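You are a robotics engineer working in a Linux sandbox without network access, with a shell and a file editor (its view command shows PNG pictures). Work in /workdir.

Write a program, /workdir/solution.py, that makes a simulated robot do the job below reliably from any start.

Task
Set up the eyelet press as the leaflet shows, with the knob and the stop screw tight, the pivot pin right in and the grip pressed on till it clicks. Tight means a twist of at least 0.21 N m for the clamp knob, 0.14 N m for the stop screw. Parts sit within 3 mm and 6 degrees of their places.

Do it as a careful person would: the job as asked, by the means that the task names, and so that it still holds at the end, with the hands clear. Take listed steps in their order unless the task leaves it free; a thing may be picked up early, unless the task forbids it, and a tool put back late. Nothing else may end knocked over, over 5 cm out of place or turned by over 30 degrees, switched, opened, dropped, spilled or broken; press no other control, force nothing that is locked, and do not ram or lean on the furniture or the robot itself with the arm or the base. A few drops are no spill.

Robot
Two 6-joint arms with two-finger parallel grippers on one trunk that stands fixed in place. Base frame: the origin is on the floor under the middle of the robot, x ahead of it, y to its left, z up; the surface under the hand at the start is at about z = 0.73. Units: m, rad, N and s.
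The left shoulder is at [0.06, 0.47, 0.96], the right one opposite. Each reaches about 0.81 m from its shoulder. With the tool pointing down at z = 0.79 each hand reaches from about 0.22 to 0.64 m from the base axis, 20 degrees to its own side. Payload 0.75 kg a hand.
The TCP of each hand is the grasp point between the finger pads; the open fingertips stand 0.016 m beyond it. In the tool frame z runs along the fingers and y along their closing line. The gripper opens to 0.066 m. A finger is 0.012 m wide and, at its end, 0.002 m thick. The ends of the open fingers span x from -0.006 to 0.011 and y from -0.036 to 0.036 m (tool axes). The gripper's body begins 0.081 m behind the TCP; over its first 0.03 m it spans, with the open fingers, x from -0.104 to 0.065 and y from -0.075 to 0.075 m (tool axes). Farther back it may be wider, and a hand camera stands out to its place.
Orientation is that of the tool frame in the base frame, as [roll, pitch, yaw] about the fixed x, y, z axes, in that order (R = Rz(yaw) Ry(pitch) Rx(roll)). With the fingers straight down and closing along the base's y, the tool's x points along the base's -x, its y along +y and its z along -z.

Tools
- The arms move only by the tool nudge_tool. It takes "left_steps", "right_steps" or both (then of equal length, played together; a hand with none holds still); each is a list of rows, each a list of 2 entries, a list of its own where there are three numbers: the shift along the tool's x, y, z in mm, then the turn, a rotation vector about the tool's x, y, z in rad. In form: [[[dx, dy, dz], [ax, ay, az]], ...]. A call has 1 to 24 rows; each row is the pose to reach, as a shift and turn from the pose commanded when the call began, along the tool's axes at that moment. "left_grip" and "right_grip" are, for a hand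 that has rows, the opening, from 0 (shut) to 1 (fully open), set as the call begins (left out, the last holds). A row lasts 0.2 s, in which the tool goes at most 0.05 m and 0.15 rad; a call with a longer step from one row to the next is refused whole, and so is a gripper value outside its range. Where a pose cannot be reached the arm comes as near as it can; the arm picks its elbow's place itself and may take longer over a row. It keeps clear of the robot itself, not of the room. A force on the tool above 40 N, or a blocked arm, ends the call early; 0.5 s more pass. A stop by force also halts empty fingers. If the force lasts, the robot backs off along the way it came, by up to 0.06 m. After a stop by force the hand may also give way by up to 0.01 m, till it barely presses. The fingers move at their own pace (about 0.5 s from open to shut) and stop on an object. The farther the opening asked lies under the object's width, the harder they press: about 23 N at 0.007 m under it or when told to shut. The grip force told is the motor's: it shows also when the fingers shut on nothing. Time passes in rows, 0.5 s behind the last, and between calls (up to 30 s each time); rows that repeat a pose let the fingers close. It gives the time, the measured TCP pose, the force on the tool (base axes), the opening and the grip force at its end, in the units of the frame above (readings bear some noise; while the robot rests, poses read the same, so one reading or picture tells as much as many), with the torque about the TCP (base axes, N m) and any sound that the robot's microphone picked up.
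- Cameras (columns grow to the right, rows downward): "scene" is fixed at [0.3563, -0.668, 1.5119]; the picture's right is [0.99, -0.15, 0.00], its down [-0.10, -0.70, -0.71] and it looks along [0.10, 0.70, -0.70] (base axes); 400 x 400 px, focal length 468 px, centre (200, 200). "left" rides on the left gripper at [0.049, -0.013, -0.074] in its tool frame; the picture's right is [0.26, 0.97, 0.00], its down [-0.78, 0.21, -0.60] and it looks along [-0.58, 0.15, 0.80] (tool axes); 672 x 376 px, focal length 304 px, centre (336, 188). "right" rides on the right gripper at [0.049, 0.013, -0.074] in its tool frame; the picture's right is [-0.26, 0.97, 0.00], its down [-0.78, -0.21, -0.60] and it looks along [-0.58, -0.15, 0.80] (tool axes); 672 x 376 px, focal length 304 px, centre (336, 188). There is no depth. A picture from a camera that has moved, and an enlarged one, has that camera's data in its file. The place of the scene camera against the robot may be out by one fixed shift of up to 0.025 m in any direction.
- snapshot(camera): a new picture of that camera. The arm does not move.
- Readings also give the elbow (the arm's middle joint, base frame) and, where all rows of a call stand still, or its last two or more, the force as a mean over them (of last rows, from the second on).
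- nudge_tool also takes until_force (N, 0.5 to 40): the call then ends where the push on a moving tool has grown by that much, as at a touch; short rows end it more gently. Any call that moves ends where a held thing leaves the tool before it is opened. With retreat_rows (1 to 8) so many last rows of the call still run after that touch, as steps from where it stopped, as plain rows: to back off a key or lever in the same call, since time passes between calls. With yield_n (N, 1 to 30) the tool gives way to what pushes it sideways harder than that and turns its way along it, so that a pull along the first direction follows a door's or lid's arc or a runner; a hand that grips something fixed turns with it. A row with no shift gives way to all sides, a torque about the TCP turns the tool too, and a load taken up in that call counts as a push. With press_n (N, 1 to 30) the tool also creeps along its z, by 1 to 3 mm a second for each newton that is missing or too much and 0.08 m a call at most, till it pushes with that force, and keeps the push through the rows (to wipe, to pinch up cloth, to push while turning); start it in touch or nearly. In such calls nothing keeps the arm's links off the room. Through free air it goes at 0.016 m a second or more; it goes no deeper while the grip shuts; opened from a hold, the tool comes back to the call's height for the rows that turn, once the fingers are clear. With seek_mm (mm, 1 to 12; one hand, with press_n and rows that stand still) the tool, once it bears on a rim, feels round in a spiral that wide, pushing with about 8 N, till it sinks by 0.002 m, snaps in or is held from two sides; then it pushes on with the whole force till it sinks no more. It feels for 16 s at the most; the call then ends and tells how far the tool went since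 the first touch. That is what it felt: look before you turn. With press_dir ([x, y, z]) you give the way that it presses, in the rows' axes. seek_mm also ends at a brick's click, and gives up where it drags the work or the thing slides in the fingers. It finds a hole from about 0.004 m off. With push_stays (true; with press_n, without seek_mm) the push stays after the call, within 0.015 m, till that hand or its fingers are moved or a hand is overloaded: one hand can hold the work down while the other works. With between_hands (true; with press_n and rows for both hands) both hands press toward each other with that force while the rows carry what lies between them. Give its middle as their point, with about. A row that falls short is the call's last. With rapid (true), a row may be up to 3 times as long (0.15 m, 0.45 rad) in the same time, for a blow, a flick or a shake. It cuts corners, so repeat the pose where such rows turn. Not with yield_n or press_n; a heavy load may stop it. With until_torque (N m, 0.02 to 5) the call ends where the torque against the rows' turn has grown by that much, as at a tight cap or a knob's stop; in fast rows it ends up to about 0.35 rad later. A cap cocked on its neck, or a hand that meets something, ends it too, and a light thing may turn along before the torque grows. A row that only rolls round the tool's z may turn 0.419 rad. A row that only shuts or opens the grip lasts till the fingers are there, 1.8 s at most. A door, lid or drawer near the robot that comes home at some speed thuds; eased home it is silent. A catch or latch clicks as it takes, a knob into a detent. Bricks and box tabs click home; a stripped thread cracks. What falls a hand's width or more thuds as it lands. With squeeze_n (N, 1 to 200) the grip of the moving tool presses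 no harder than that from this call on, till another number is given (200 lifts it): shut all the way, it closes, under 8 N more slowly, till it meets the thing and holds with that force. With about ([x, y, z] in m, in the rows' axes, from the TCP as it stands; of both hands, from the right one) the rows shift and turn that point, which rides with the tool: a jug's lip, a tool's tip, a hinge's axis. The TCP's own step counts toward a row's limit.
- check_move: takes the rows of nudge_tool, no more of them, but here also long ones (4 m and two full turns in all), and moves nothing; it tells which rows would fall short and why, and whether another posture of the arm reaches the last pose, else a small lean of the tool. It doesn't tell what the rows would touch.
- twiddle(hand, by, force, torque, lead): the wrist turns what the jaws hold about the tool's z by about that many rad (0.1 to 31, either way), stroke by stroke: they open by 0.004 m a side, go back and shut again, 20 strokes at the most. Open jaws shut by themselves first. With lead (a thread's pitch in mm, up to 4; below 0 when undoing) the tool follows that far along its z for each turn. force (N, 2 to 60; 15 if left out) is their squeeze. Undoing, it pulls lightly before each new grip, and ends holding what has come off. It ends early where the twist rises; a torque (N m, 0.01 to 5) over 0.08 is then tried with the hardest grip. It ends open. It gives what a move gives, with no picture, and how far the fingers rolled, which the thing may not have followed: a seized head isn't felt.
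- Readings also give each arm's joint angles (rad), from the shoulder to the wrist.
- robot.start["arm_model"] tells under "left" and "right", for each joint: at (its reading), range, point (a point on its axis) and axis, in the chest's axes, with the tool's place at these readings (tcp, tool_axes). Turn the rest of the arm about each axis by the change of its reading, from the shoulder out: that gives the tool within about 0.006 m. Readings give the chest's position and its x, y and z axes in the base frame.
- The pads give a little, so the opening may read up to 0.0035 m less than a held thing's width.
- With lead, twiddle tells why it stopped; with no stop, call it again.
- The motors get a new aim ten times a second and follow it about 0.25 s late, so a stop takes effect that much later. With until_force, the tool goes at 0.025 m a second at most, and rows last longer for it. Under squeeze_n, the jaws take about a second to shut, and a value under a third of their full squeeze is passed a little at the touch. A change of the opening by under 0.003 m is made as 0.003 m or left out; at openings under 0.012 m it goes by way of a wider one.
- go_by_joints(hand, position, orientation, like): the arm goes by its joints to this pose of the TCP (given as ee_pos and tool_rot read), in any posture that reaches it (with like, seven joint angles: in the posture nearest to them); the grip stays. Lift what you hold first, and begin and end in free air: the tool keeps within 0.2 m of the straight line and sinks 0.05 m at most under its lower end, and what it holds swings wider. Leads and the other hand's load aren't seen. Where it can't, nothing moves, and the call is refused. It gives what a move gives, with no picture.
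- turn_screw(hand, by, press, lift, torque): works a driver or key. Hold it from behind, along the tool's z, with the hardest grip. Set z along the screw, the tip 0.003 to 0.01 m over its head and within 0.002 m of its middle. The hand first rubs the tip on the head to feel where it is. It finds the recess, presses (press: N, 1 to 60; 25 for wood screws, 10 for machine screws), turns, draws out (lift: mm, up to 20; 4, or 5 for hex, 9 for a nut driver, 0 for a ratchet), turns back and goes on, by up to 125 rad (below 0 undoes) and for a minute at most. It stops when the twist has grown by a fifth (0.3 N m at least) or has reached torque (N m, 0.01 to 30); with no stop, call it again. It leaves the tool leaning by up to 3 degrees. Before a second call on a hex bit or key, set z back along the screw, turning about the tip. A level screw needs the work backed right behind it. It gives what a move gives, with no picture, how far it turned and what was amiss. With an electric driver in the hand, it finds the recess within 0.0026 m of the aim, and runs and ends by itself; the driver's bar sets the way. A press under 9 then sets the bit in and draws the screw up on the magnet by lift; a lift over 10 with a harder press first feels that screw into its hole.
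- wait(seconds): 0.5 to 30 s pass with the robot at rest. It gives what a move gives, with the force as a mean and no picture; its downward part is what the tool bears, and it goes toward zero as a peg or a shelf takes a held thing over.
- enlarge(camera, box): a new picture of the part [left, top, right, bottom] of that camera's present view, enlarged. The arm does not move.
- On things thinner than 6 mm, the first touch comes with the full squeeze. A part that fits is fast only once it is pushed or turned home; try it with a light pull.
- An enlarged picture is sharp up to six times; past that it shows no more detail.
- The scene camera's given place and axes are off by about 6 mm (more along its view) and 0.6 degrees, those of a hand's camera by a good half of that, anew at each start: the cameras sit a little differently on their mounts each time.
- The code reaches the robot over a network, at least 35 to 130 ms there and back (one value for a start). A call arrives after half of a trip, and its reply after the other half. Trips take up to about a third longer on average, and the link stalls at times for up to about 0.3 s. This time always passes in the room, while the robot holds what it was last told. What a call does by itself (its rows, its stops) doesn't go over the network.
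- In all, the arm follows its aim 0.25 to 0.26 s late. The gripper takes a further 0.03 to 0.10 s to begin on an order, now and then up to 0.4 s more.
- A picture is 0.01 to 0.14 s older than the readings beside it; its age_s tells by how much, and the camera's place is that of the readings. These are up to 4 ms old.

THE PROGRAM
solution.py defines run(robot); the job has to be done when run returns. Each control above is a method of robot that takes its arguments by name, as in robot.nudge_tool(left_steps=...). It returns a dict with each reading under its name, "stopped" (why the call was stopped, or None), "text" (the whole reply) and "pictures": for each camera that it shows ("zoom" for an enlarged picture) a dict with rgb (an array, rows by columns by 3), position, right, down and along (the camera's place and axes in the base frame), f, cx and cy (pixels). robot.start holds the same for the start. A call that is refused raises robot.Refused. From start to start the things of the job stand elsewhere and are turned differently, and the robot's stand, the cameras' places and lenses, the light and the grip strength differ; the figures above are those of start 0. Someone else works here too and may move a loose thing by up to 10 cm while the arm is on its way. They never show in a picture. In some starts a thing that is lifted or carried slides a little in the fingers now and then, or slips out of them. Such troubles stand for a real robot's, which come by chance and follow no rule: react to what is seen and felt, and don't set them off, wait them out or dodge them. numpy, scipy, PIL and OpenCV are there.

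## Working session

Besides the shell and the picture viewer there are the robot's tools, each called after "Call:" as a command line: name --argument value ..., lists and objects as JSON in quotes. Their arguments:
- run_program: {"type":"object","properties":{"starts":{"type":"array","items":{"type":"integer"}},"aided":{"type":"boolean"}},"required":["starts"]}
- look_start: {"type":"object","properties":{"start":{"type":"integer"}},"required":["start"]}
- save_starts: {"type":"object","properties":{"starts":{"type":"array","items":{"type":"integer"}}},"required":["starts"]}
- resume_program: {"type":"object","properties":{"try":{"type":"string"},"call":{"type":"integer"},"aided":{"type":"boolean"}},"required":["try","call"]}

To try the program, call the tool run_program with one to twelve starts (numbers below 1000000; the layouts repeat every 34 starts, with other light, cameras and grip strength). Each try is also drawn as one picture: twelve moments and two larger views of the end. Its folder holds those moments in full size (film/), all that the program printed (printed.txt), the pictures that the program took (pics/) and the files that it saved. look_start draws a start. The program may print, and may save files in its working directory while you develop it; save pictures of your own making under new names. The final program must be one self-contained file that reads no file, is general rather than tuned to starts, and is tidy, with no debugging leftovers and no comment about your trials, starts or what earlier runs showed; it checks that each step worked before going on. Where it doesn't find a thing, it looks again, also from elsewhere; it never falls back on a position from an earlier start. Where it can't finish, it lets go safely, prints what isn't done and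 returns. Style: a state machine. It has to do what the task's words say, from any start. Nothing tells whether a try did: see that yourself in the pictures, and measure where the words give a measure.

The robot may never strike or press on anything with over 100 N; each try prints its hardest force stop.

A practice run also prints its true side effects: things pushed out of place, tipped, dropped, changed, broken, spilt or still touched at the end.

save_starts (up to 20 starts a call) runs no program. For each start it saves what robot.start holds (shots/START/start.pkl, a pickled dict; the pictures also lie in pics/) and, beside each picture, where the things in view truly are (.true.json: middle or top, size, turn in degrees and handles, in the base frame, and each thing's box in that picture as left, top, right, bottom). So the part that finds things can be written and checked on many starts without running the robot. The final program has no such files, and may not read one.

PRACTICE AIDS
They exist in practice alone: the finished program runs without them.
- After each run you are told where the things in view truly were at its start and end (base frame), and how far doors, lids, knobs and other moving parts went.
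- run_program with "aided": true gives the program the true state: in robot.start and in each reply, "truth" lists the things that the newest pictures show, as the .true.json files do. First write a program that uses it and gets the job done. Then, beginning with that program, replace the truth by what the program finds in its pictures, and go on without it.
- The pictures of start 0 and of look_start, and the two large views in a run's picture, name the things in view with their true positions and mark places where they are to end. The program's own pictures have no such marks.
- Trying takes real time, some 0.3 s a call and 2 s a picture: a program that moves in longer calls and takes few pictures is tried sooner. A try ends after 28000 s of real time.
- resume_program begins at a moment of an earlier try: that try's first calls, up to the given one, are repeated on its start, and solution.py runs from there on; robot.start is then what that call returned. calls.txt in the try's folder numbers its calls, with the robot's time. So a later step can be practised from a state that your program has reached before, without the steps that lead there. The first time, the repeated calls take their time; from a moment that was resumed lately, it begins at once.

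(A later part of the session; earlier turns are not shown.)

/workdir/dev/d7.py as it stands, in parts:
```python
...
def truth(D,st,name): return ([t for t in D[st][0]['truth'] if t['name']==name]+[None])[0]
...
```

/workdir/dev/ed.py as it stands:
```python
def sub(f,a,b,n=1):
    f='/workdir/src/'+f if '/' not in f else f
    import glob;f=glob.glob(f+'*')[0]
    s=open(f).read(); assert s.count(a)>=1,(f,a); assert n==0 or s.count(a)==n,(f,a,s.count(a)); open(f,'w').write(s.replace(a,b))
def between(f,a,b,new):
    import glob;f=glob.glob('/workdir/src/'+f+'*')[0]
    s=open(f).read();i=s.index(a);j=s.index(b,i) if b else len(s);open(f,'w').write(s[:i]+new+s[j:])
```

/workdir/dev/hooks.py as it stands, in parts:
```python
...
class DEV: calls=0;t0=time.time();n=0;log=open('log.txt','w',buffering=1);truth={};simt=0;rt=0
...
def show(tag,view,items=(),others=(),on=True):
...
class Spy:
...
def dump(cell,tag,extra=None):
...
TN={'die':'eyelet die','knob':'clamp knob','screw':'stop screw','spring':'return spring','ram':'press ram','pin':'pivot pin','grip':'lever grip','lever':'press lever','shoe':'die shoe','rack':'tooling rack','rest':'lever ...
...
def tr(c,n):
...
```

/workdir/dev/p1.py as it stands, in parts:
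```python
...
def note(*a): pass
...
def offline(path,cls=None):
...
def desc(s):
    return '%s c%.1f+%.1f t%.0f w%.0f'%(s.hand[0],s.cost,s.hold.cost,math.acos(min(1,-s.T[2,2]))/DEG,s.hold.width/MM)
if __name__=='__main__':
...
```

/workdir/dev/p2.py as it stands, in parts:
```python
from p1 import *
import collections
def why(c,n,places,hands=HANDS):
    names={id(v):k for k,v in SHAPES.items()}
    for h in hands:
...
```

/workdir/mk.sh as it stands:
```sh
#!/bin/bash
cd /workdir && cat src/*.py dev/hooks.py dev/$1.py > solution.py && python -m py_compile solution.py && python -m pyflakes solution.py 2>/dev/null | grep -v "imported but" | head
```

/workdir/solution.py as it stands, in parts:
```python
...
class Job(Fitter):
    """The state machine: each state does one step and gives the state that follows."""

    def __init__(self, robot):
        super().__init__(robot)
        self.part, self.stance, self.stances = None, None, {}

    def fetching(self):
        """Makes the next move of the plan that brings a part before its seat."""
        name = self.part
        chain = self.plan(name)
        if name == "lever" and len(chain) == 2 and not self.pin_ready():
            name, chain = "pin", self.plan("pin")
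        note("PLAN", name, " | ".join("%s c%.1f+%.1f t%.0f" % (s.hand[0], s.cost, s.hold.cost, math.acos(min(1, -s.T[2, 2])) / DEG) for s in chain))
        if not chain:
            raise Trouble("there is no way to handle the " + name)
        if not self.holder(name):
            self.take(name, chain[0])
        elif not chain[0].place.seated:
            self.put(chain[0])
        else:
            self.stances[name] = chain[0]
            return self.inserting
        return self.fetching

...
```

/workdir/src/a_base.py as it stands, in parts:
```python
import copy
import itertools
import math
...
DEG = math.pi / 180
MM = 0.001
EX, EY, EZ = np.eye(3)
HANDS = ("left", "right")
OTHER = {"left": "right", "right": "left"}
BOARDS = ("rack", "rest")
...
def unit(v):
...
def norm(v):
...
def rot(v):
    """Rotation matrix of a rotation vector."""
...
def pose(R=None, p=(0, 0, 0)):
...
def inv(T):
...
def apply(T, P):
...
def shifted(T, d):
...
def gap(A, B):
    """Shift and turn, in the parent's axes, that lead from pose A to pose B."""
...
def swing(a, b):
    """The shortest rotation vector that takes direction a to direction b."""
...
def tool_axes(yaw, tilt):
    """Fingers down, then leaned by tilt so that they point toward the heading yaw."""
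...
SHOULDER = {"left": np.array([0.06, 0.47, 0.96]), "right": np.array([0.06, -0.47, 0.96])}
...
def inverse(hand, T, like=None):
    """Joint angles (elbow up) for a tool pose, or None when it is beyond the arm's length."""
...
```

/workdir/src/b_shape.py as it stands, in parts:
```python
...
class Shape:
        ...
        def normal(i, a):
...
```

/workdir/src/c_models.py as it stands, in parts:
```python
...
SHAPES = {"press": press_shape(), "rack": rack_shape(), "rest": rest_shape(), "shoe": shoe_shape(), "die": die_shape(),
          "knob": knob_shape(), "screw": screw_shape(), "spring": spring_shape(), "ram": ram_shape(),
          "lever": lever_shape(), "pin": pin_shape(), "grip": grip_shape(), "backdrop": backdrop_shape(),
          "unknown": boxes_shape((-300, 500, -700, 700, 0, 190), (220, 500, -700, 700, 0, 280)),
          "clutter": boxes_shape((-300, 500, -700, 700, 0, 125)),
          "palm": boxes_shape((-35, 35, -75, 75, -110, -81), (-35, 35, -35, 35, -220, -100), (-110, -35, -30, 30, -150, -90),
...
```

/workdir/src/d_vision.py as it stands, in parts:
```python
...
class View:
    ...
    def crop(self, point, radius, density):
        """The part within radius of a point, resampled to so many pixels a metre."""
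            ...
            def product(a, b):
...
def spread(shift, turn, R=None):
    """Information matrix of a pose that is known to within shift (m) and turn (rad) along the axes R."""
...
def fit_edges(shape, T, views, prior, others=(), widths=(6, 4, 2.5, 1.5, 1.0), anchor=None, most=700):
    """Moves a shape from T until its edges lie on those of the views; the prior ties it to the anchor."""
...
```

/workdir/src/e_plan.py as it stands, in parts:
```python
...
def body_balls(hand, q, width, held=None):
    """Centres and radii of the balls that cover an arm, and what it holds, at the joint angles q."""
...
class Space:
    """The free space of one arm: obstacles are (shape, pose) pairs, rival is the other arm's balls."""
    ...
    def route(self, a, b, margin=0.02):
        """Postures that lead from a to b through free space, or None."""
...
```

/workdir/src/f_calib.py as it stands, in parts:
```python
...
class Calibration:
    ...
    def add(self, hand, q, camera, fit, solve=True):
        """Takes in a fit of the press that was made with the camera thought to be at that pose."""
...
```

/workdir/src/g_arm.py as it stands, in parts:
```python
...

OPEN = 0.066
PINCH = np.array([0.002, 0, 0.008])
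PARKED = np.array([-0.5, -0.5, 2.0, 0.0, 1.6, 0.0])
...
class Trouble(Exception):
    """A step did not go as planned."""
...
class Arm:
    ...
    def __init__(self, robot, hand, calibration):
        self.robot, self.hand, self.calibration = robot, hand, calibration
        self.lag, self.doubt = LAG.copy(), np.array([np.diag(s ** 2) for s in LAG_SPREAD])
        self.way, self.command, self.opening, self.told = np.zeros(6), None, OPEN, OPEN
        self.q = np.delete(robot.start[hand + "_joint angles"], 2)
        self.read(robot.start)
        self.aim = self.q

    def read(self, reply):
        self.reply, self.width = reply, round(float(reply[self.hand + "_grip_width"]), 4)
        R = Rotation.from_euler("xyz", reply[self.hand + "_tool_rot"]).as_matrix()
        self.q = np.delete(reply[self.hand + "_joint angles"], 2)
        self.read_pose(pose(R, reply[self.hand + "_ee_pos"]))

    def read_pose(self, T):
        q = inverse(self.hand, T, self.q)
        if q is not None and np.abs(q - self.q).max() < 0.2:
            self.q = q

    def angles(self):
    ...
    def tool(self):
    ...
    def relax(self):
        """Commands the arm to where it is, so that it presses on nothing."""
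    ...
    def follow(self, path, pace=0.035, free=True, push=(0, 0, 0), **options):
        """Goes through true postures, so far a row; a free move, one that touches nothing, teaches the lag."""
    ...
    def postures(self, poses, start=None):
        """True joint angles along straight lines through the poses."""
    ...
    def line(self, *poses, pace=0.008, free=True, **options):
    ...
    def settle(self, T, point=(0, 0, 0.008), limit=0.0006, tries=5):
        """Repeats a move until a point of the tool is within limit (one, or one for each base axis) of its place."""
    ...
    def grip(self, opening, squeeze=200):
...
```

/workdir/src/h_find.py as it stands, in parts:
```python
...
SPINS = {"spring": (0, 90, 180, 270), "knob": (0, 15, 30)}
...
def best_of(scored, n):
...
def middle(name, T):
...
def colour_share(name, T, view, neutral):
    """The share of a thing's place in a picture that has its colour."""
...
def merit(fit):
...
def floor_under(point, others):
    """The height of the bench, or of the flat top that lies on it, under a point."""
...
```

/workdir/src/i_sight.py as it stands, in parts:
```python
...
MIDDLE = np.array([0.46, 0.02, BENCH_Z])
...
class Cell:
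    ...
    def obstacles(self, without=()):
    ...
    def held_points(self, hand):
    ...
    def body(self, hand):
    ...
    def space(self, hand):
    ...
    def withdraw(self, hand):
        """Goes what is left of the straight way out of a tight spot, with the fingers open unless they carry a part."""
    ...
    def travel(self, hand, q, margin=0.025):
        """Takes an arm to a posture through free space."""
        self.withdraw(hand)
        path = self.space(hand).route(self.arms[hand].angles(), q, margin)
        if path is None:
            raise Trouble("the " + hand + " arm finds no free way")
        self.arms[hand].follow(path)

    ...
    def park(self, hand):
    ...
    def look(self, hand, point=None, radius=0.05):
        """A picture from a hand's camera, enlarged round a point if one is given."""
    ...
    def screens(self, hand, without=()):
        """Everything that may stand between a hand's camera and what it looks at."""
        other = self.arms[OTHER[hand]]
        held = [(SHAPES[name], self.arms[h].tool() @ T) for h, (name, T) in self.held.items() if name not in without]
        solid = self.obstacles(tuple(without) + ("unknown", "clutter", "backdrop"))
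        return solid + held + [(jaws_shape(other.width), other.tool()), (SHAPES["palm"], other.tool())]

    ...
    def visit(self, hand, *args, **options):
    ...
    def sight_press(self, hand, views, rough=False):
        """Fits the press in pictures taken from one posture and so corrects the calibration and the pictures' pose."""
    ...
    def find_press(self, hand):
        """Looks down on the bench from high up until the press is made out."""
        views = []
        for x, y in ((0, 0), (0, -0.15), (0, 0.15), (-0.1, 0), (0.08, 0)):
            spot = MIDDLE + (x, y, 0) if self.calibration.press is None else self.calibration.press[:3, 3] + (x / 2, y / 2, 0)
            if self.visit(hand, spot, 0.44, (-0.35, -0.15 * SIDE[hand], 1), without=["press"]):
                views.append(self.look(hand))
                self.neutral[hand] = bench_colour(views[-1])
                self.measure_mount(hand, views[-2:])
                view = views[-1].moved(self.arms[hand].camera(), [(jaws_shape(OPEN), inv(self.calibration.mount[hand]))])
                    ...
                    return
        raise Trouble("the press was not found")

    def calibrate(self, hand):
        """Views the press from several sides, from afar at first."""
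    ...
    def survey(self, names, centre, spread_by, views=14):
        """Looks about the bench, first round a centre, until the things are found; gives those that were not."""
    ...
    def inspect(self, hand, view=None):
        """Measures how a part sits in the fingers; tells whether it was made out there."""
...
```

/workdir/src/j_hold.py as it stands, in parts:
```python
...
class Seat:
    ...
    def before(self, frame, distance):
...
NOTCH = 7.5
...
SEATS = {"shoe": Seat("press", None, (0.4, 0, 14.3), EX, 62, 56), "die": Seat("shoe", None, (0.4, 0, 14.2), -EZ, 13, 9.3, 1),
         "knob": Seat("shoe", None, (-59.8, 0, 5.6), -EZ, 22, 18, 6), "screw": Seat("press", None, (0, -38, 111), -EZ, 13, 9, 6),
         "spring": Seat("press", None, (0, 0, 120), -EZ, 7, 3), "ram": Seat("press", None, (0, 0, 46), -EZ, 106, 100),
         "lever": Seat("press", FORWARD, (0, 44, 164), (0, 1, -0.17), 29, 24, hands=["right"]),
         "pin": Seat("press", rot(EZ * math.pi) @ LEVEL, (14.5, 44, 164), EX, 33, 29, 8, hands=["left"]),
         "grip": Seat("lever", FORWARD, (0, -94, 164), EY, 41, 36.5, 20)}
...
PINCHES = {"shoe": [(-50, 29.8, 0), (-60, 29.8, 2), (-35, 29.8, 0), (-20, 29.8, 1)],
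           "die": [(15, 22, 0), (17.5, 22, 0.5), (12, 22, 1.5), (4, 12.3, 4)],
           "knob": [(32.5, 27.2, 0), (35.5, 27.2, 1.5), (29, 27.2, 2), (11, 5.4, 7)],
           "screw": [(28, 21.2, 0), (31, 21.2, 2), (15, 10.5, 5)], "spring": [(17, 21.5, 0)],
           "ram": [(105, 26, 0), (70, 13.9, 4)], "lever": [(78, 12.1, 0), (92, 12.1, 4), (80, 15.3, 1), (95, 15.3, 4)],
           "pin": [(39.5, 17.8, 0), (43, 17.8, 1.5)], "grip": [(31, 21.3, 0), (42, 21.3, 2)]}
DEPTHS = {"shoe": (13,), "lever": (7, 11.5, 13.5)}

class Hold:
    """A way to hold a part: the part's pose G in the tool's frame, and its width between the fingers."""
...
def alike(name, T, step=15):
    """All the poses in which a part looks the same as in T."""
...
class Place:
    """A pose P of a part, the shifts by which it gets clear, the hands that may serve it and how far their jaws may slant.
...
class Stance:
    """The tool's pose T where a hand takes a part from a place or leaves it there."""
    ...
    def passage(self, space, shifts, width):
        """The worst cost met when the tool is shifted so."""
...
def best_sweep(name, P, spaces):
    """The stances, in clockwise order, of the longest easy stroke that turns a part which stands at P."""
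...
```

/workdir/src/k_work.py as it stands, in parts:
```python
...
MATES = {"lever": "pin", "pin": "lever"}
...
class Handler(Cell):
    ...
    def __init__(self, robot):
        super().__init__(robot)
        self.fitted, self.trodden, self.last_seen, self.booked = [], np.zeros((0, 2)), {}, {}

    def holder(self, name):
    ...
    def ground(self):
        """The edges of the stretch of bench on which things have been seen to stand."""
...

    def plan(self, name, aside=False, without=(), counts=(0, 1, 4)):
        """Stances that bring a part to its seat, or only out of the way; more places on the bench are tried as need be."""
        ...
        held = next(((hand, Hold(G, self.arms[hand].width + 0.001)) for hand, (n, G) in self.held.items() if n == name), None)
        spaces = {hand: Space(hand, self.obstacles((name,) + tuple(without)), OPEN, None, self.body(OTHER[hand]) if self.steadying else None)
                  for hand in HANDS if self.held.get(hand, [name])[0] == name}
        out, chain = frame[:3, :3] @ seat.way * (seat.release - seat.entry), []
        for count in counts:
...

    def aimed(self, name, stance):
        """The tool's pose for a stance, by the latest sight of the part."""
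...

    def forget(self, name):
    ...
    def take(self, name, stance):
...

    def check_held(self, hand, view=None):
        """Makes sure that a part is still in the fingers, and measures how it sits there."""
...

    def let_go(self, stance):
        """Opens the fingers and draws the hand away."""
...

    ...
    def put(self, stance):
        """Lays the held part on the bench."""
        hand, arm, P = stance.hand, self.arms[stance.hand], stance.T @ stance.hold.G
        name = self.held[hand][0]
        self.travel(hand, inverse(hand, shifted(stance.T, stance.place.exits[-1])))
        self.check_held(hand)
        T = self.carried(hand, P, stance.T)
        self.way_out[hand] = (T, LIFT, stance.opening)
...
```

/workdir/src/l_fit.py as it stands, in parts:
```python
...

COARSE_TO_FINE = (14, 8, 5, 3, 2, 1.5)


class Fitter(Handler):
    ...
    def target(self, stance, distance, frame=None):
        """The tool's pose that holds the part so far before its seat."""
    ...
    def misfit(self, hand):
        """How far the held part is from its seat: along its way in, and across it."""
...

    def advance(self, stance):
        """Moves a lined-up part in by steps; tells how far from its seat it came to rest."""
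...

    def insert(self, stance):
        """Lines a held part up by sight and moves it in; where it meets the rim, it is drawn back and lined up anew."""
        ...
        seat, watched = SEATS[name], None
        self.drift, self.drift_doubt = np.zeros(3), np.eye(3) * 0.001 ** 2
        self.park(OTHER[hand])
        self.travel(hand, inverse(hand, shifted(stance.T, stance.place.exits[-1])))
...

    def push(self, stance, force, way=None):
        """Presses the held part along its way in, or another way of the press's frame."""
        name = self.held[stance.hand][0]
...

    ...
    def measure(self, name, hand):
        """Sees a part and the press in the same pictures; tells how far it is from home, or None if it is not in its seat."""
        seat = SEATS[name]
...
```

```bash
cd /workdir && PYTHONPATH=dev python - <<'EOF'
from ed import *
sub('g_','''        self.way, self.command, self.opening, self.told = np.zeros(6), None, OPEN, OPEN
''','''        self.way, self.command, self.opening, self.told, self.heard = np.zeros(6), None, OPEN, OPEN, ""
''')
sub('g_','''        self.read_pose(pose(R, reply[self.hand + "_ee_pos"]))
''','''        self.read_pose(pose(R, reply[self.hand + "_ee_pos"]))
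        self.heard += " ".join(line for line in reply.get("text", "").splitlines() if line.startswith("heard"))

    def clicked(self):
        return "snap" in self.heard or "click" in self.heard
''')
sub('k_','''        self.fitted, self.trodden, self.last_seen, self.booked = [], np.zeros((0, 2)), {}, {}''','''        self.placed, self.trodden, self.last_seen, self.booked = set(), np.zeros((0, 2)), {}, {}''')
sub('k_','self.fitted','self.placed',0)
sub('j_','-EZ, 22, 18, 6)','-EZ, 22, 18, 5.2)')
sub('j_','-EZ, 13, 9, 6)','-EZ, 13, 9, 5.2)')
open('src/j_hold.py','a').write('''

def best_poke(name, P, spaces):
    """The easiest stance in which shut fingertips bear on the rear end of a part that sits at P."""
    rear, options = P @ REARS[name], []
    place = Place(rear, [rear[:3, 2] * 0.015], seated=True)
    for hand, lean in itertools.product(spaces, range(-60, 61, 15)):
        R = tool_axes(0, lean * DEG)
        tip = np.array([2.6 + 4.9 * np.sign(lean) * np.sign(-tool_axes(0, 1)[2, 0]), 0, 16.2]) * MM
        hold = Hold(inv(pose(R, -R @ tip)), 0)
        for stance in [Stance(hand, hold, A @ inv(hold.G), place) for A in alike("pin", rear)]:
            if stance.cost < math.inf:
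                cost = stance.cost + stance.passage(spaces[hand], [np.zeros(3)] + place.exits, 0) + 2 * (lean / 60) ** 2
                options += [(-cost, stance)] * bool(cost < math.inf)
    return next(iter(best_of(options, 1)), None)
''')
sub('j_','''DEPTHS = {''','''REARS = {"shoe": pose(rot(-EY * 90 * DEG), (-0.086, 0, 0.005)), "pin": pose(None, (0, 0, 0.047)), "grip": pose(None, (0, 0, 0.064))}
DEPTHS = {''')
between('l_','    def advance(self, stance):','    def insert(','''    def push(self, stance, distance, force=0.0):
        """Moves the held part toward a place on its way in, leaning on it with a force; tells how far from its seat it is then."""
        name = self.held[stance.hand][0]
        way = self.frame(name)[:3, :3] @ SEATS[name].way
        self.arms[stance.hand].line(self.target(stance, distance), free=False, pace=0.004, push=way * force)
        along, across = self.misfit(stance.hand)
        note("step", distance / MM, force, along / MM, -across @ self.calibration.press[:3, :3] / MM)
        self.check_grip(stance.hand)
        if along < distance + BLOCKED:
            self.drift = self.drift - 0.3 * across
        return along

    def advance(self, stance):
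        """Moves a lined-up part in by steps, a little harder where it sticks; tells how far from its seat it came to rest."""
        name = self.held[stance.hand][0]
        last = SEATS[name].release - 0.002
        first = max(SEATS[name].rim - 0.0045, last)
        for distance in np.linspace(first, last, math.ceil((first - last) / 0.009) + 1):
            along, allowed = self.push(stance, distance), max(distance, last + 0.0017) + BLOCKED
            if along > allowed and name not in ("spring", "lever"):
                along = self.push(stance, distance, 4)
            if along > allowed:
                break
        return along

''')
sub('l_','COARSE_TO_FINE = (14, 8, 5, 3, 2, 1.5)\n','COARSE_TO_FINE = (14, 8, 5, 3, 2, 1.5)\nBLOCKED = 0.0028\n')
between('l_','''
    def push(self, stance, force, way=None):''',None,'')
between('k_','    def check_held(','    def let_go','''    def check_grip(self, hand):
        if self.arms[hand].width < EMPTY:
            raise Trouble("the " + self.held[hand][0] + " has slipped out")

    def check_held(self, hand, view=None):
        """Makes sure that a part is still in the fingers, and measures how it sits there."""
        self.check_grip(hand)
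        if not self.inspect(hand, view):
            raise Trouble("the " + self.held[hand][0] + " is not made out in the fingers")

''')
sub('k_','''        self.check_held(hand)
        T = self.carried''','''        self.check_grip(hand)
        self.inspect(hand)
        T = self.carried''')
sub('g_','OPEN = 0.066\n','OPEN, EMPTY = 0.066, 0.0025\n')
EOF
cat > src/m_secure.py <<'EOF'


# ------------------------------------------------------ checking and securing

TWISTS = {"knob": 0.21, "screw": 0.14}
PITCH = 0.001


class Finisher(Fitter):
    """Checks parts that are in their seats, and drives them home."""

    def shortfall(self, name):
        """How far a part in its seat still has to go."""
        return (SEATS[name].T[:3, 3] - apply(inv(self.frame(name)), self.things[name][:3, 3])) @ SEATS[name].way

    def fit_seated(self, hand, name, views):
        """Fits a part on the line of its way in; tells whether it is there, and straight."""
        shape, seat, frame, others = SHAPES[name], SEATS[name], self.frame(name), self.screens(hand, [name])
        turn = (0.005, 0.005, 0.015) if name == "shoe" else (0.03, 0.03, 0.6 if name in SPINS else 0.03)
        prior = spread(0.0003 if name == "lever" else 0.0008 + 0.004 * np.abs(seat.way), turn, frame[:3, :3])
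        rough = views[-1].crop(middle(name, frame @ seat.T), shape.radius + 0.025, 2200)
        distances = (0,) if name == "lever" else (0, 0.003, 0.006, 0.009, self.shortfall(name))
        starts = [seat.before(frame, d) @ pose(rot(EZ * a * DEG)) for d in distances for a in SPINS.get(name, (0,))]
        fits = [(fit_edges(shape, T, [rough], prior, others, (4, 3, 2), most=300), T) for T in starts]
        fit, start = max(fits, key=lambda pair: pair[0].support)
        fit = fit_edges(shape, fit.T, views, prior, others, (3, 2, 1.3), start)
        off = gap(frame @ seat.T, fit.T)[0] @ frame[:3, :3]
        there = merit(fit) > 0.42 and norm(np.cross(off, seat.way)) < 0.003 and norm(swing(start[:3, 2], fit.T[:3, 2])) < 6 * DEG
        note("seated", name, merit(fit), fit.count, off / MM, swing(start[:3, 2], fit.T[:3, 2]) / DEG, colour_share(name, fit.T, views[-1], self.neutral[hand]))
        show("seated_" + name, views[-1], [(shape, fit.T)], others)
        if there:
            self.things[name] = fit.T
        return there

    def measure(self, name, hand):
        """Sees a part and the press in the same pictures, from other sides if need be; tells whether it is in its seat."""
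        seat = SEATS[name]
        place, way = self.frame(name) @ seat.T, self.frame(name)[:3, :3] @ seat.way * (1, 1, 0)
        spot = apply(place, (-0.05, 0, 0.012) if name == "shoe" else EZ * PINCHES[name][0][0] * MM)
        for eye in [eye for eye in (hand, OTHER[hand], hand) if eye != self.steadying]:
            side = unit((SHOULDER[eye] - spot) * (1, 1, 0)) + 0.7 * EZ + self.rng.normal(size=3) * 0.1
            self.park(OTHER[eye])
            if self.visit(eye, spot, 0.18 + SHAPES[name].radius / 2, side - 0.8 * way * (side @ way), without=SEATS, room=0.025):
                views = [self.look(eye), self.look(eye, middle(name, place), SHAPES[name].radius + 0.025)]
                if self.sight_press(eye, views) and all(self.fit_seated(eye, n, views) for n in (seat.host, name) if n in SEATS):
                    return True
        return False

    def stroke(self, sweep, height, **options):
        """Grips a head, turns it through a sweep, opens and turns back; tells the share turned and whether the twist ended it."""
        arm = self.arms[sweep[0].hand]
        path = arm.postures([shifted(stance.T, EZ * height) for stance in sweep])
        arm.opening = 0
        reason = arm.follow(path[1:], free=False, push=-EZ, **options)
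        reached = int(np.argmin([norm(q - arm.angles()) for q in path]))
        note("stroke", height / MM, reached, len(path) - 1, arm.width / MM, arm.reply[arm.hand + "_torque"], arm.reply[arm.hand + "_ft_force"])
        if abs(arm.width - sweep[0].hold.width) > 0.005:
            raise Trouble("the fingers missed the head that they were to turn")
        arm.opening = sweep[0].opening
        arm.follow(path[max(reached - 1, 0)::-1], pace=1)
        return reached / (len(path) - 1), "torque" in str(reason)

    def tighten(self, name):
        """Runs a thread down with a grip that slips before it strips, then turns slowly until the twist is felt."""
        sweep = best_sweep(name, self.calibration.press @ SEATS[name].T, self.spaces(name))
        if not sweep:
            raise Trouble("there is no way to turn the " + name)
        hand, arm, height = sweep[0].hand, self.arms[sweep[0].hand], self.shortfall(name)
        T = shifted(sweep[0].T, EZ * height)
        self.park(OTHER[hand])
        arm.opening = sweep[0].opening = sweep[0].hold.width + 0.012
        self.travel(hand, inverse(hand, shifted(T, -T[:3, 2] * 0.04)))
        self.sight_press(hand, [self.look(hand)])
        self.way_out[hand] = (T, -T[:3, 2] * 0.04, arm.opening)
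        arm.settle(T, PINCH, 0.001)
        for _ in range(60):
            share, tight = self.stroke(sweep, max(height, 0), pace=1, squeeze_n=22, until_torque=2.2 * TWISTS[name])
            height -= share * (len(sweep) - 1) * NOTCH / 360 * PITCH
            if height < (0.5 if tight else -0.5) * PITCH:
                break
        tight = any(self.stroke(sweep[:5], 0, pace=0.008, squeeze_n=200, until_torque=1.35 * TWISTS[name])[1] for _ in range(8))
        self.withdraw(hand)
        if not tight:
            raise Trouble("the " + name + " is not tight")

    def poke(self, name, forces):
        """Presses a part home with shut fingertips, harder and harder; tells whether it clicked."""
        stance = best_poke(name, self.things[name], self.spaces(name))
        if stance is None:
            raise Trouble("there is no way to press on the " + name)
        hand, arm, out = stance.hand, self.arms[stance.hand], stance.place.exits[0]
        self.park(OTHER[hand])
        arm.opening = 0
        self.travel(hand, inverse(hand, shifted(stance.T, out)))
        self.way_out[hand] = (stance.T, out, 0)
        arm.settle(shifted(stance.T, unit(out) * 0.003), limit=0.001)
        T, arm.heard = shifted(stance.T, -unit(out) * self.shortfall(name)), ""
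        aim = T
        for force in forces:
            stopped = arm.line(aim, free=False, pace=0.003, push=-unit(out) * force)
            stray = gap(arm.tool(), T)[0]
            note("poke", force, -stray @ self.calibration.press[:3, :3] / MM, np.array(arm.reply[hand + "_ft_force"]) @ self.calibration.press[:3, :3])
            if stopped or arm.clicked() or norm(stray) > 0.007:
                break
            aim = shifted(aim, stray - unit(out) * (stray @ unit(out)))
        arm.relax()
        self.withdraw(hand)
        return arm.clicked()
EOF
cat > src/n_job.py <<'EOF'


# ------------------------------------------------------------------- the job

# The forces with which a part is pushed home while it is held, and afterwards with the fingertips.
PUSHES = {"shoe": (3,), "pin": (4,), "grip": (4, 8, 11, 14)}
POKES = {"shoe": (1.5, 3), "pin": (2, 5, 9), "grip": range(4, 35, 3)}


class Job(Finisher):
    """The state machine: each state does one step and gives the state that follows."""

    def __init__(self, robot):
        super().__init__(robot)
        self.part, self.moving, self.hand, self.stances = "shoe", None, "left", {}
        self.secured, self.checked, self.unwanted, self.reviewed = set(), set(), set(), False
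        self.searches, self.troubles = collections.Counter(), collections.Counter()

    def run(self):
        state = self.calibrating
        while state:
            note("STATE", state.__name__, self.part)
            try:
                state = state()
            except (Trouble, self.robot.Refused) as trouble:
                note("TROUBLE", trouble)
                self.troubles[self.part] += 1
                state = self.recovering
                if self.troubles[self.part] > 12:
                    print("Giving up:", trouble)
                    state = self.finishing

    def calibrating(self):
        for hand in HANDS:
            self.park(OTHER[hand])
            self.find_press(hand)
            self.things = {"clutter": pose(None, MIDDLE), "backdrop": self.calibration.press}
            self.calibrate(hand)
        self.calibrated = True
        return self.choosing

    def missing(self):
        """The things that are to be looked for: all for a while, and the part that is due until it is found."""
        return [name for name in BOARDS[::-1] + tuple(SEATS) if name not in self.things and not self.holder(name)
                and (self.searches[name] < 2 or name in (self.part, MATES.get(self.part)))]

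    def choosing(self):
        """Goes through the parts in the leaflet's order, and at the end checks them all once more."""
        due = [name for name in SEATS if name not in self.checked]
        if not due and not self.reviewed:
            self.checked, self.reviewed = set(), True
            return self.choosing
        if not due:
            return self.finishing
        self.part = "pin" if self.steadying else due[0]
        if self.part in self.placed:
            return self.checking
        if self.missing():
            self.unwanted = set(SEATS)
        self.unwanted = {name for name in self.unwanted if self.holder(name)}
        if self.unwanted:
            return self.unloading
        if self.missing():
            return self.searching
        self.things.pop("clutter", None)
        return self.fetching

    def searching(self):
        names = self.missing()
        name = names[0]
        names = [name] if name in BOARDS else names
        centre = self.last_seen.get(name, apply(self.calibration.press, (-0.05, -0.25 if name == "rest" else 0.24, 0)))
        spread_by = (0.07 if name in self.last_seen else 0.17) * (1 + self.searches[name])
        self.survey(names, centre, spread_by)
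        for name in names:
            self.searches[name] = 0 if name in self.things else self.searches[name] + 1
        if self.searches[names[0]]:
            self.troubles[self.part] += 2 * (names[0] in (self.part, MATES.get(self.part)))
            raise Trouble("the " + names[0] + " was not found")
        return self.choosing

    def next_moves(self):
        """The part to handle now and its stances. The pin has to be in hand before the lever goes to its seat."""
        if self.part != "lever":
            return self.plan_past_others(self.part)
        if self.holder("pin"):
            chain = self.plan("pin")
            return self.plan_past_others("lever") if len(chain) == 1 else ("pin", chain)
        name, chain = self.plan_past_others("lever")
        return self.plan_past_others("pin") if name == "lever" and 0 < len(chain) < 3 else (name, chain)

    def fetching(self):
        """Makes the next move toward holding the part that is due before its seat."""
        self.moving, chain = self.next_moves()
        note("PLAN", self.moving, " | ".join("%s c%.1f+%.1f t%.0f" % (s.hand[0], s.cost, s.hold.cost, math.acos(min(1, -s.T[2, 2])) / DEG) for s in chain))
        if not chain:
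            self.unwanted, self.booked = set(SEATS), {}
            raise Trouble("there is no way to handle the " + self.moving)
        self.hand, self.stances[self.moving] = chain[0].hand, chain[0]
        if chain[0].place.seated:
            return self.inserting
        if self.holder(self.moving):
            self.put(chain[0])
        else:
            self.take(self.moving, chain[0])
            self.unwanted = set() if chain[-1].place.seated else {self.moving}
        return self.choosing

    def unloading(self):
        """Lays a held part on a clear spot of the bench."""
        self.steadying, self.moving = None, max(self.unwanted)
        self.withdraw(self.holder(self.moving))
        chain = self.plan(self.moving, aside=True)
        if not chain:
            raise Trouble("there is no place to lay the " + self.moving)
        self.put(chain[0])
        return self.choosing

    def inserting(self):
        self.insert(self.stances[self.part])
        if self.part != "lever":
            return self.releasing
        self.steadying = self.hand
        self.arms[self.hand].relax()
        return self.choosing

    def releasing(self):
        """Pushes the part home, if it is one that is pushed, and lets go of it."""
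        arm, stance = self.arms[self.hand], self.stances[self.part]
        for force in PUSHES.get(self.part, ()):
            if not arm.clicked():
                self.push(stance, 0, force)
        self.placed.add(self.part)
        self.secured = self.secured | {self.part} if arm.clicked() and self.part == "grip" else self.secured - {self.part}
        self.let_go(stance)
        return self.checking

    def checking(self):
        """Looks whether the part sits as it should, and decides what it still needs."""
        name = self.part
        if not self.measure(name, self.hand):
            self.placed.remove(name)
            self.forget(name)
            raise Trouble("the " + name + " is not in its seat")
        if name not in self.secured:
            if name in TWISTS:
                return self.tightening
            if name == "grip" or name in POKES and self.shortfall(name) > 0.0007:
                return self.pressing
        if self.shortfall(name) > (0.001 if name in TWISTS else 0.0022):
            self.secured.discard(name)
            self.placed -= {name} - set(TWISTS) - set(POKES)
            raise Trouble("the " + name + " is not right in")
        self.checked.add(name)
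        if name == "die" and "knob" not in self.placed and self.shortfall("shoe") > 0.0007:
            self.checked.remove("shoe")
            self.secured.discard("shoe")
        if self.steadying:
            self.part, self.hand, self.steadying = "lever", self.steadying, None
            return self.releasing
        return self.choosing

    def tightening(self):
        self.tighten(self.part)
        self.secured |= {self.part, SEATS[self.part].host}
        return self.checking

    def pressing(self):
        if not self.poke(self.part, POKES[self.part]) and self.part == "grip":
            raise Trouble("the grip has not clicked")
        self.secured.add(self.part)
        return self.checking

    def recovering(self):
        """Finds out what the hands still hold and gets them clear; the part that gave trouble will be taken up afresh."""
        for hand, (name, G) in list(self.held.items()):
            self.arms[hand].grip(0)
            if self.arms[hand].width < EMPTY:
                along, across = self.misfit(hand)
                self.things[name] = self.arms[hand].tool() @ self.held.pop(hand)[1]
                if name == self.part != "lever" and along < SEATS[name].entry + 0.003 and norm(across) < 0.004:
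                    self.placed.add(name)
                else:
                    self.forget(name)
        if self.steadying and not (self.holder("lever") and "pin" in self.placed):
            self.steadying, self.unwanted = None, set(MATES)
        self.unwanted.add(self.moving)
        for hand in set(HANDS) - {self.steadying}:
            self.withdraw(hand)
        return self.choosing if self.calibrated else self.calibrating

    def finishing(self):
        """Lays down what the hands still hold, takes them clear of the press and reports."""
        self.steadying = None
        for hand in HANDS:
            try:
                self.free(hand)
                self.park(hand)
            except (Trouble, self.robot.Refused) as trouble:
                print("The", hand, "hand could not be parked:", trouble)
        due = [name for name in SEATS if name not in self.checked]
        print("Not fitted, or not confirmed: " + ", ".join(due) if due else "The press is set up.")
EOF
PYTHONPATH=dev python - <<'EOF'
from ed import *
sub('a_','import copy\n','import collections\nimport copy\n')
sub('n_','self.unwanted, self.reviewed = set(), set(), set(), False','self.unwanted = set(), set(), set()\n        self.calibrated, self.reviewed = False, False')
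sub('k_','''        spaces = {hand: Space(hand, self.obstacles((name,) + tuple(without)), OPEN, None, self.body(OTHER[hand]) if self.steadying else None)
                  for hand in HANDS if self.held.get(hand, [name])[0] == name}
''','''        spaces = self.spaces(name, *without)
''')
sub('k_','''    def plan(self, name, aside''','''    def spaces(self, name, *without):
        """The free space of each hand that is at liberty to handle a part."""
        return {hand: Space(hand, self.obstacles((name,) + without), OPEN, None, self.steadying and self.body(self.steadying))
                for hand in HANDS if self.held.get(hand, [name])[0] == name}

    def plan(self, name, aside''')
sub('k_','''    def aimed(self''','''    def plan_past_others(self, name):
        """A part and its stances: this one, or first a loose one that lies on it, in its way in or in the hands' way."""
        seat, frame = SEATS[name], self.frame(name)
        loose = [other for other in SEATS if other in self.things and other != name and other not in self.placed]
        swept = [(seat.before(frame, d), 0.004) for d in np.linspace(0, seat.entry, 4)]
        if name in self.things:
            swept += [(shifted(self.things[name], EZ * rise), 0.0015) for rise in (0.005, 0.015)]

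        def clearance(other):
            P = apply(self.things[other], SHAPES[other].P[::9])
            return min(SHAPES[name].distance(apply(inv(T), P)).min() - margin for T, margin in swept)

        loose.sort(key=clearance)
        for other in itertools.takewhile(lambda other: clearance(other) < 0, loose):
            if chain := self.plan(other, aside=True):
                return other, chain
        own = self.plan(name)
        if not own or max(stance.cost for stance in own) > 12:
            near = [other for other in loose if clearance(other) < 0.09]
            for other in near:
                easier = self.plan(name, without=[other] if own else near)
                if easier and (not own or max(stance.cost for stance in easier) < 8) and (chain := self.plan(other, aside=True)):
                    return other, chain
        return name, own

    def aimed(self''')
sub('k_','''        name = self.held[hand][0]
        self.travel(hand, inverse(hand, shifted(stance.T, stance.place.exits[-1])))
''','''        name = self.held[hand][0]
        self.park(OTHER[hand])
        self.travel(hand, inverse(hand, shifted(stance.T, stance.place.exits[-1])))
''')
open('src/k_work.py','a').write('''
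    def free(self, hand):
        """Rids a hand of its part, whatever way it is held, by lowering it until it touches."""
        if hand in self.held:
            arm = self.arms[hand]
            self.park(hand)
            T = arm.tool()
            fall = apply(T, np.vstack([self.held_points(hand), (0, 0, 0.02)]))[:, 2].min() - floor_under(T[:3, 3], self.obstacles())
            arm.line(shifted(T, -EZ * (fall - 0.002)), free=False, until_force=20)
            del self.held[hand]
            self.way_out[hand] = (arm.tool(), EZ * fall, OPEN)
''')
sub('l_','''        self.drift, self.drift_doubt = np.zeros(3), np.eye(3) * 0.001 ** 2
''','''        self.drift, self.drift_doubt, arm.heard = np.zeros(3), np.eye(3) * 0.001 ** 2, ""
''')
sub('i_','''        self.withdraw(hand)
        path = self.space(hand).route(self.arms[hand].angles(), q, margin)
''','''        self.withdraw(hand)
        path = None if q is None else self.space(hand).route(self.arms[hand].angles(), q, margin)
''')
EOF
cat > dev/t10.py <<'EOF'
def verdict(c):
    B=inv(c.calibration.press);out=[]
    for n in SEATS:
        t=DEV.truth.get(TN[n])
        if t: out.append('%s %s'%(n,np.round((apply(B,t['centre'])-middle(n,SEATS[n].T))/MM).astype(int)))
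    note('VERDICT',*out)
class DevJob(Job):
    def fetching(self):
        if not hasattr(self,'dumped'): self.dumped=1;dump(self,'sur',DEV.truth)
        return Job.fetching(self)
    def checking(self):
        n=self.part
        try: return Job.checking(self)
        finally: tr(self,n)
    def stroke(self,sweep,height,**o):
        r=Job.stroke(self,sweep,height,**o)
        if height<.0008 and DEV.truth: self.look(sweep[0].hand,sweep[0].T[:3,3],.04);t=DEV.truth[TN[self.part]];note('  yaw',t['yaw'])
        return r
def run(robot):
    robot=Spy(robot);c=DevJob(robot)
    try: c.run()
    except Exception: note(traceback.format_exc());print('CRASH')
    verdict(c);note('END t',c.arms['left'].reply['time_s'],dict(c.troubles));dump(c,'end',DEV.truth)
EOF
./mk.sh t10; cd dev; python - <<'EOF'
from p1 import *
print(tool_axes(0,1)[2,0])
c=offline('../runs/014_start2/state_sur.pkl',Job);c.ground()
for n in SEATS:
    c.things[n]=c.calibration.press@SEATS[n].T;c.placed.add(n)
    if n in REARS:
        t=time.time();s=best_poke(n,c.things[n],c.spaces(n));print(n,time.time()-t,desc(s),(inv(c.calibration.press)@s.T)[:3]@np.diag([1,1,1,1000]))
        B,r=body_balls(s.hand,s.q,0);print((SHAPES[n].distance(apply(inv(c.things[n]),B))-r).min())
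for p in('014_start9','013_start4','013_start6','013_start16'):
    c=offline('../runs/%s/state_sur.pkl'%p,Job);c.ground();t=time.time();n,ch=c.plan_past_others('shoe');print(p,n,time.time()-t,[desc(s) for s in ch])
EOF
```

```text
-0.8414709848078966
shoe 0.06446576118469238 r c0.5+0.0 t47 w0 [[ -0.71   0.     0.71 -98.68]
 [ -0.18   0.97  -0.18   2.54]
 [ -0.68  -0.26  -0.68  28.79]]
-0.0009892388155425397
pin 0.2625753879547119 l c0.7+0.0 t76 w0 [[  0.26  -0.     0.97 -50.09]
 [  0.25  -0.97  -0.07  43.21]
 [  0.93   0.26  -0.25 161.05]]
-0.00016036822533556372
grip 0.06655406951904297 r c0.7+0.0 t79 w0 [[  -0.68    0.71    0.18    2.16]
 [   0.26    0.      0.97 -175.59]
 [   0.68    0.71   -0.18  161.84]]
-0.00016036822533546657
014_start9 spring 2.2383453845977783 ['l c0.8+0.1 t20 w22', 'l c0.7+0.1 t20 w22']
013_start4 die 5.810429096221924 ['l c0.6+0.5 t10 w22', 'l c0.5+0.5 t10 w22']
013_start6 shoe 4.9938414096832275 ['l c3.5+2.3 t20 w30', 'l c2.3+2.3 t20 w30', 'r c2.3+1.5 t40 w30', 'r c1.9+1.5 t40 w30']
013_start16 shoe 1.1908464431762695 ['l c4.3+2.2 t10 w30', 'l c2.5+2.2 t10 w30', 'l c2.5+1.4 t30 w30', 'l c3.8+1.4 t30 w30']
```

```bash
cd /workdir && PYTHONPATH=dev python - <<'EOF'
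from ed import *
sub('j_',' * np.sign(-tool_axes(0, 1)[2, 0])','')
EOF
cd dev; python - <<'EOF'
from p1 import *
c=offline('../runs/013_start6/state_sur.pkl',Job);c.ground()
X=inv(c.things['shoe'])@c.things['die'];print(X[:3]@np.diag([1,1,1,1000]))
for r in(0,.005,.015): print(SHAPES['shoe'].distance(apply(X,SHAPES['die'].P)-EZ*r).min())
print([desc(s) for s in c.plan('die',aside=True)],[desc(s) for s in c.plan('die')])
for n in('shoe','die','rack','spring','knob','screw'): print(n,apply(inv(c.calibration.press),middle(n,c.things[n]))/MM)
EOF
cd ..; ./mk.sh t10
```

```text
[[  0.79   0.46  -0.39 -45.53]
 [  0.51  -0.86   0.01  26.18]
 [ -0.34  -0.2   -0.92  22.64]]
0.00039607063828677423
0.0003701990592413426
0.0004915456567808965
[] []
shoe [-118.27   45.4     4.71]
die [-87.06  47.54  11.94]
rack [-118.87  297.82   21.21]
spring [-146.74  254.54   24.99]
knob [ 94.94 267.22  13.61]
screw [ 52.65 131.58  10.54]
```

Call:
run_program --starts '[17,0,2,9]' --aided true

```text
start 17: the program ran to its end; ended at 1078 s after 585 calls; force stops 0; side effects: none; picture: runs/027_start17/film.png
truly, at the start (base frame, m): die shoe middle [0.242, 0.116, 0.735], turned 52.0 degrees; eyelet die middle [0.419, 0.479, 0.742], turned -79.0 degrees; return spring middle [0.24, 0.051, 0.743], turned -115.0 degrees; press ram middle [0.329, 0.451, 0.797], turned -72.0 degrees; press lever middle [0.452, -0.078, 0.762], turned 134.0 degrees; pivot pin middle [0.39, -0.009, 0.755], turned -101.0 degrees; clamp knob middle [0.426, 0.317, 0.744], turned 51.0 degrees; stop screw middle [0.291, 0.256, 0.741], turned 36.0 degrees; lever grip middle [0.374, -0.113, 0.759], turned -101.0 degrees; lever rest middle [0.411, -0.075, 0.742], turned -101.0 degrees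; tooling rack middle [0.279, 0.405, 0.752], turned -72.0 degrees; eyelet press leaflet middle [0.663, 0.163, 0.863], turned -87.0 degrees
truly, at the end (base frame, m): die shoe middle [0.348, 0.108, 0.749], turned -78.0 degrees; eyelet die middle [0.422, 0.479, 0.742], turned -81.0 degrees; return spring middle [0.24, 0.051, 0.743], turned -115.0 degrees; press ram middle [0.329, 0.451, 0.797], turned -72.0 degrees; press lever middle [0.452, -0.078, 0.762], turned 134.0 degrees; pivot pin middle [0.39, -0.009, 0.755], turned -101.0 degrees; clamp knob middle [0.426, 0.317, 0.744], turned 51.0 degrees; stop screw middle [0.291, 0.256, 0.741], turned 36.0 degrees; lever grip middle [0.374, -0.113, 0.759], turned -101.0 degrees; brake ring middle [0.273, 0.649, 0.751], turned -78.0 degrees; small parts board middle [0.24, 0.668, 0.741], turned -78.0 degrees; spring drum middle [0.262, 0.701, 0.746], turned -78.0 degrees; tooling rack middle [0.279, 0.405, 0.752], turned -72.0 degrees; board cover middle [0.453, -0.463, 0.743], turned 12.0 degrees
Giving up: there is no way to handle the die
Not fitted, or not confirmed: die, knob, screw, spring, ram, lever, pin, grip

start 0: the program ran to its end; ended at 5935 s after 1707 calls; force stops 0; side effects: none; picture: runs/027_start0/film.png
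truly, at the start (base frame, m): die shoe middle [0.449, 0.027, 0.735], turned 37.0 degrees; eyelet die middle [0.529, 0.167, 0.742], turned 111.0 degrees; return spring middle [0.346, 0.043, 0.743], turned 83.0 degrees; press ram middle [0.462, 0.241, 0.797], turned -72.0 degrees; press lever middle [0.574, -0.23, 0.762], turned -171.0 degrees; pivot pin middle [0.483, -0.241, 0.755], turned -46.0 degrees; clamp knob middle [0.541, 0.322, 0.744], turned 20.0 degrees; stop screw middle [0.427, 0.302, 0.741], turned 154.0 degrees; lever grip middle [0.558, -0.314, 0.759], turned -46.0 degrees; tooling rack middle [0.411, 0.196, 0.752], turned -72.0 degrees; lever rest middle [0.549, -0.261, 0.742], turned -46.0 degrees
truly, at the end (base frame, m): die shoe middle [0.521, -0.048, 0.749], turned -76.0 degrees; eyelet die middle [0.553, -0.04, 0.756], turned 16.0 degrees; return spring middle [0.346, 0.043, 0.743], turned 83.0 degrees; press ram middle [0.462, 0.241, 0.797], turned -72.0 degrees; press lever middle [0.574, -0.23, 0.762], turned -171.0 degrees; pivot pin middle [0.483, -0.241, 0.755], turned -46.0 degrees; clamp knob middle [0.495, -0.054, 0.755], turned 67.0 degrees; stop screw middle [0.562, -0.076, 0.858], turned -83.0 degrees; lever grip middle [0.558, -0.314, 0.759], turned -46.0 degrees; rewind button middle [0.369, 0.477, 0.747], turned -76.0 degrees; spring drum middle [0.412, 0.542, 0.746], turned -76.0 degrees; small parts board middle [0.392, 0.508, 0.741], turned -76.0 degrees; brake ring middle [0.425, 0.49, 0.751], turned -76.0 degrees; lower tape shell middle [0.266, 0.759, 0.74], turned -96.0 degrees; tape spool middle [0.295, 0.848, 0.737], turned -61.0 degrees
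Giving up: the screw is not tight
Not fitted, or not confirmed: screw, spring, ram, lever, pin, grip

start 2: the program ran to its end; ended at 4246 s after 1182 calls; force stops 0; side effects: none; picture: runs/027_start2/film.png
truly, at the start (base frame, m): die shoe middle [0.395, 0.303, 0.735], turned 63.0 degrees; eyelet die middle [0.383, -0.019, 0.742], turned -58.0 degrees; return spring middle [0.363, 0.175, 0.743], turned -22.0 degrees; press ram middle [0.552, 0.246, 0.797], turned -79.0 degrees; press lever middle [0.532, -0.195, 0.762], turned 171.0 degrees; pivot pin middle [0.441, -0.177, 0.755], turned -64.0 degrees; clamp knob middle [0.624, 0.227, 0.744], turned 103.0 degrees; stop screw middle [0.509, 0.218, 0.753], turned -23.0 degrees; lever grip middle [0.49, -0.27, 0.759], turned -65.0 degrees; tooling rack middle [0.496, 0.207, 0.752], turned -79.0 degrees; lever rest middle [0.497, -0.216, 0.742], turned -64.0 degrees; rewind button middle [0.425, 0.488, 0.747], turned -79.0 degrees
truly, at the end (base frame, m): die shoe middle [0.553, -0.042, 0.749], turned -78.0 degrees; eyelet die middle [0.585, -0.035, 0.756], turned -160.0 degrees; return spring middle [0.363, 0.175, 0.743], turned -22.0 degrees; press ram middle [0.552, 0.246, 0.797], turned -79.0 degrees; press lever middle [0.532, -0.195, 0.762], turned 171.0 degrees; pivot pin middle [0.441, -0.177, 0.755], turned -64.0 degrees; clamp knob middle [0.526, -0.047, 0.755], turned 36.0 degrees; stop screw middle [0.509, 0.218, 0.753], turned -23.0 degrees; lever grip middle [0.49, -0.27, 0.759], turned -65.0 degrees; rewind button middle [0.425, 0.488, 0.747], turned -79.0 degrees; spring drum middle [0.472, 0.552, 0.746], turned -79.0 degrees; small parts board middle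 [0.45, 0.519, 0.741], turned -79.0 degrees; brake ring middle [0.482, 0.5, 0.751], turned -79.0 degrees; lower tape shell middle [0.337, 0.775, 0.74], turned -99.0 degrees
Giving up: the knob is not tight
Not fitted, or not confirmed: knob, screw, spring, ram, lever, pin, grip

start 9: the program ran to its end; ended at 2829 s after 993 calls; force stops 0; side effects: none; picture: runs/027_start9/film.png
truly, at the start (base frame, m): die shoe middle [0.238, 0.01, 0.735], turned 156.0 degrees; eyelet die middle [0.466, 0.291, 0.742], turned -6.0 degrees; return spring middle [0.336, -0.07, 0.757], turned -78.0 degrees; press ram middle [0.345, 0.283, 0.797], turned -76.0 degrees; press lever middle [0.431, -0.247, 0.762], turned 149.0 degrees; pivot pin middle [0.353, -0.197, 0.755], turned -86.0 degrees; clamp knob middle [0.356, 0.179, 0.744], turned -144.0 degrees; stop screw middle [0.333, 0.086, 0.741], turned -108.0 degrees; lever grip middle [0.364, -0.301, 0.759], turned -86.0 degrees; lever rest middle [0.391, -0.254, 0.742], turned -86.0 degrees; tooling rack middle [0.291, 0.241, 0.752], turned -76.0 degrees
truly, at the end (base frame, m): die shoe middle [0.355, -0.063, 0.749], turned -89.0 degrees; eyelet die middle [0.388, -0.062, 0.756], turned 101.0 degrees; press ram middle [0.345, 0.283, 0.797], turned -76.0 degrees; press lever middle [0.431, -0.247, 0.762], turned 149.0 degrees; clamp knob middle [0.328, -0.064, 0.755], turned 71.0 degrees; lever grip middle [0.364, -0.301, 0.759], turned -86.0 degrees; button spring middle [0.319, 0.534, 0.745], turned -89.0 degrees; rewind button middle [0.32, 0.481, 0.747], turned -89.0 degrees; spring drum middle [0.377, 0.536, 0.746], turned -89.0 degrees; small parts board middle [0.349, 0.507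, 0.741], turned -89.0 degrees; brake ring middle [0.378, 0.483, 0.751], turned -89.0 degrees; board cover middle [0.357, -0.643, 0.743], turned 1.0 degrees; lower tape shell middle [0.281, 0.779, 0.74], turned -109.0 degrees; sewing tape leaflet middle [0.599, 0.683, 0.863], turned -89.0 degrees; tape spool middle [0.328, 0.86, 0.737], turned -74.0 degrees
Giving up: the spring was not found
Not fitted, or not confirmed: spring, ram, lever, pin, grip
```

```bash
cd /workdir
cat > ov.sh <<'EOF'
for d in runs/$1_start${2:-*}; do echo "== $d"; grep -E "TROUBLE|TEXT|Trace|Error|VERDICT|END|DUMP|STOPPED" $d/log.txt | grep -v "torque grew" | cut -c1-${W:-170} | sed 's/  */ /g; s/\[ /[/g' | awk '{k=$0; sub(/^\[[0-9]+\] /,"",k); if(k==p){n++} else {if(n>0)print "   (x" n+1 ")"; n=0; print}; p=k} END{if(n>0)print "   (x" n+1 ")"}'; done
EOF
bash ov.sh 027
```

```text
== runs/027_start0
[72] DUMP sur real 98 robot 78
[372] TROUBLE the knob is not tight
   (x7)
[1029] TROUBLE the screw is not tight
   (x13)
[1707] VERDICT shoe [5 -2 0] die [5 -2 0] knob [6 -1 0] screw [6 -1 0] spring [-175 129 -120] ram [-15 293 -34] lever [-20 -152 -132] pin [-101 -224 -139] grip 
[1707] END t 2908.7 {'knob': 7, 'screw': 13}
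[1707] DUMP end real 5059 robot 4984
== runs/027_start17
[71] DUMP sur real 98 robot 80
[116] STOPPED nudge_tool stopped in row 10 (left hand): the held thing left the tool; the commanded pose is now the measured one
[117] TROUBLE the die has slipped out
[225] TROUBLE the die was not found
   (x3)
[583] TROUBLE there is no way to handle the die
   (x3)
[585] VERDICT shoe [-1 -2 -1] die [114 346 -14] knob [145 187 -12] screw [-59 193 -117] spring [-151 -35 -121] ram [18 338 -35] lever [30 -165 -133] pin [-8 -169 
[585] END t 1077.5 {'die': 13}
[585] DUMP end real 721 robot 564
== runs/027_start2
[113] DUMP sur real 145 robot 112
[398] TROUBLE the knob is not tight
   (x13)
[1182] VERDICT shoe [4 -4 -1] die [3 -3 0] knob [3 -3 -1] screw [-22 298 -105] spring [-174 246 -121] ram [26 279 -35] lever [-79 -110 -133] pin [-156 -158 -140]
[1182] END t 4004.4 {'knob': 13}
[1182] DUMP end real 4605 robot 4537
== runs/027_start9
[99] DUMP sur real 136 robot 108
[208] TROUBLE the die is not where it was
[332] TROUBLE the knob is not where it was
[561] TROUBLE the knob is not tight
[753] TROUBLE the spring is not where it was
[806] TROUBLE the spring was not found
   (x4)
[993] VERDICT shoe [0 3 0] die [0 4 0] knob [0 3 0] screw [1 4 1] spring [-193 154 -120] ram [-38 349 -34] lever [41 -142 -132] pin [-27 -175 -139] grip [-27 -109 -1
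[993] END t 2829.1 {'die': 1, 'knob': 2, 'spring': 13}
[993] DUMP end real 2042 robot 1903
```

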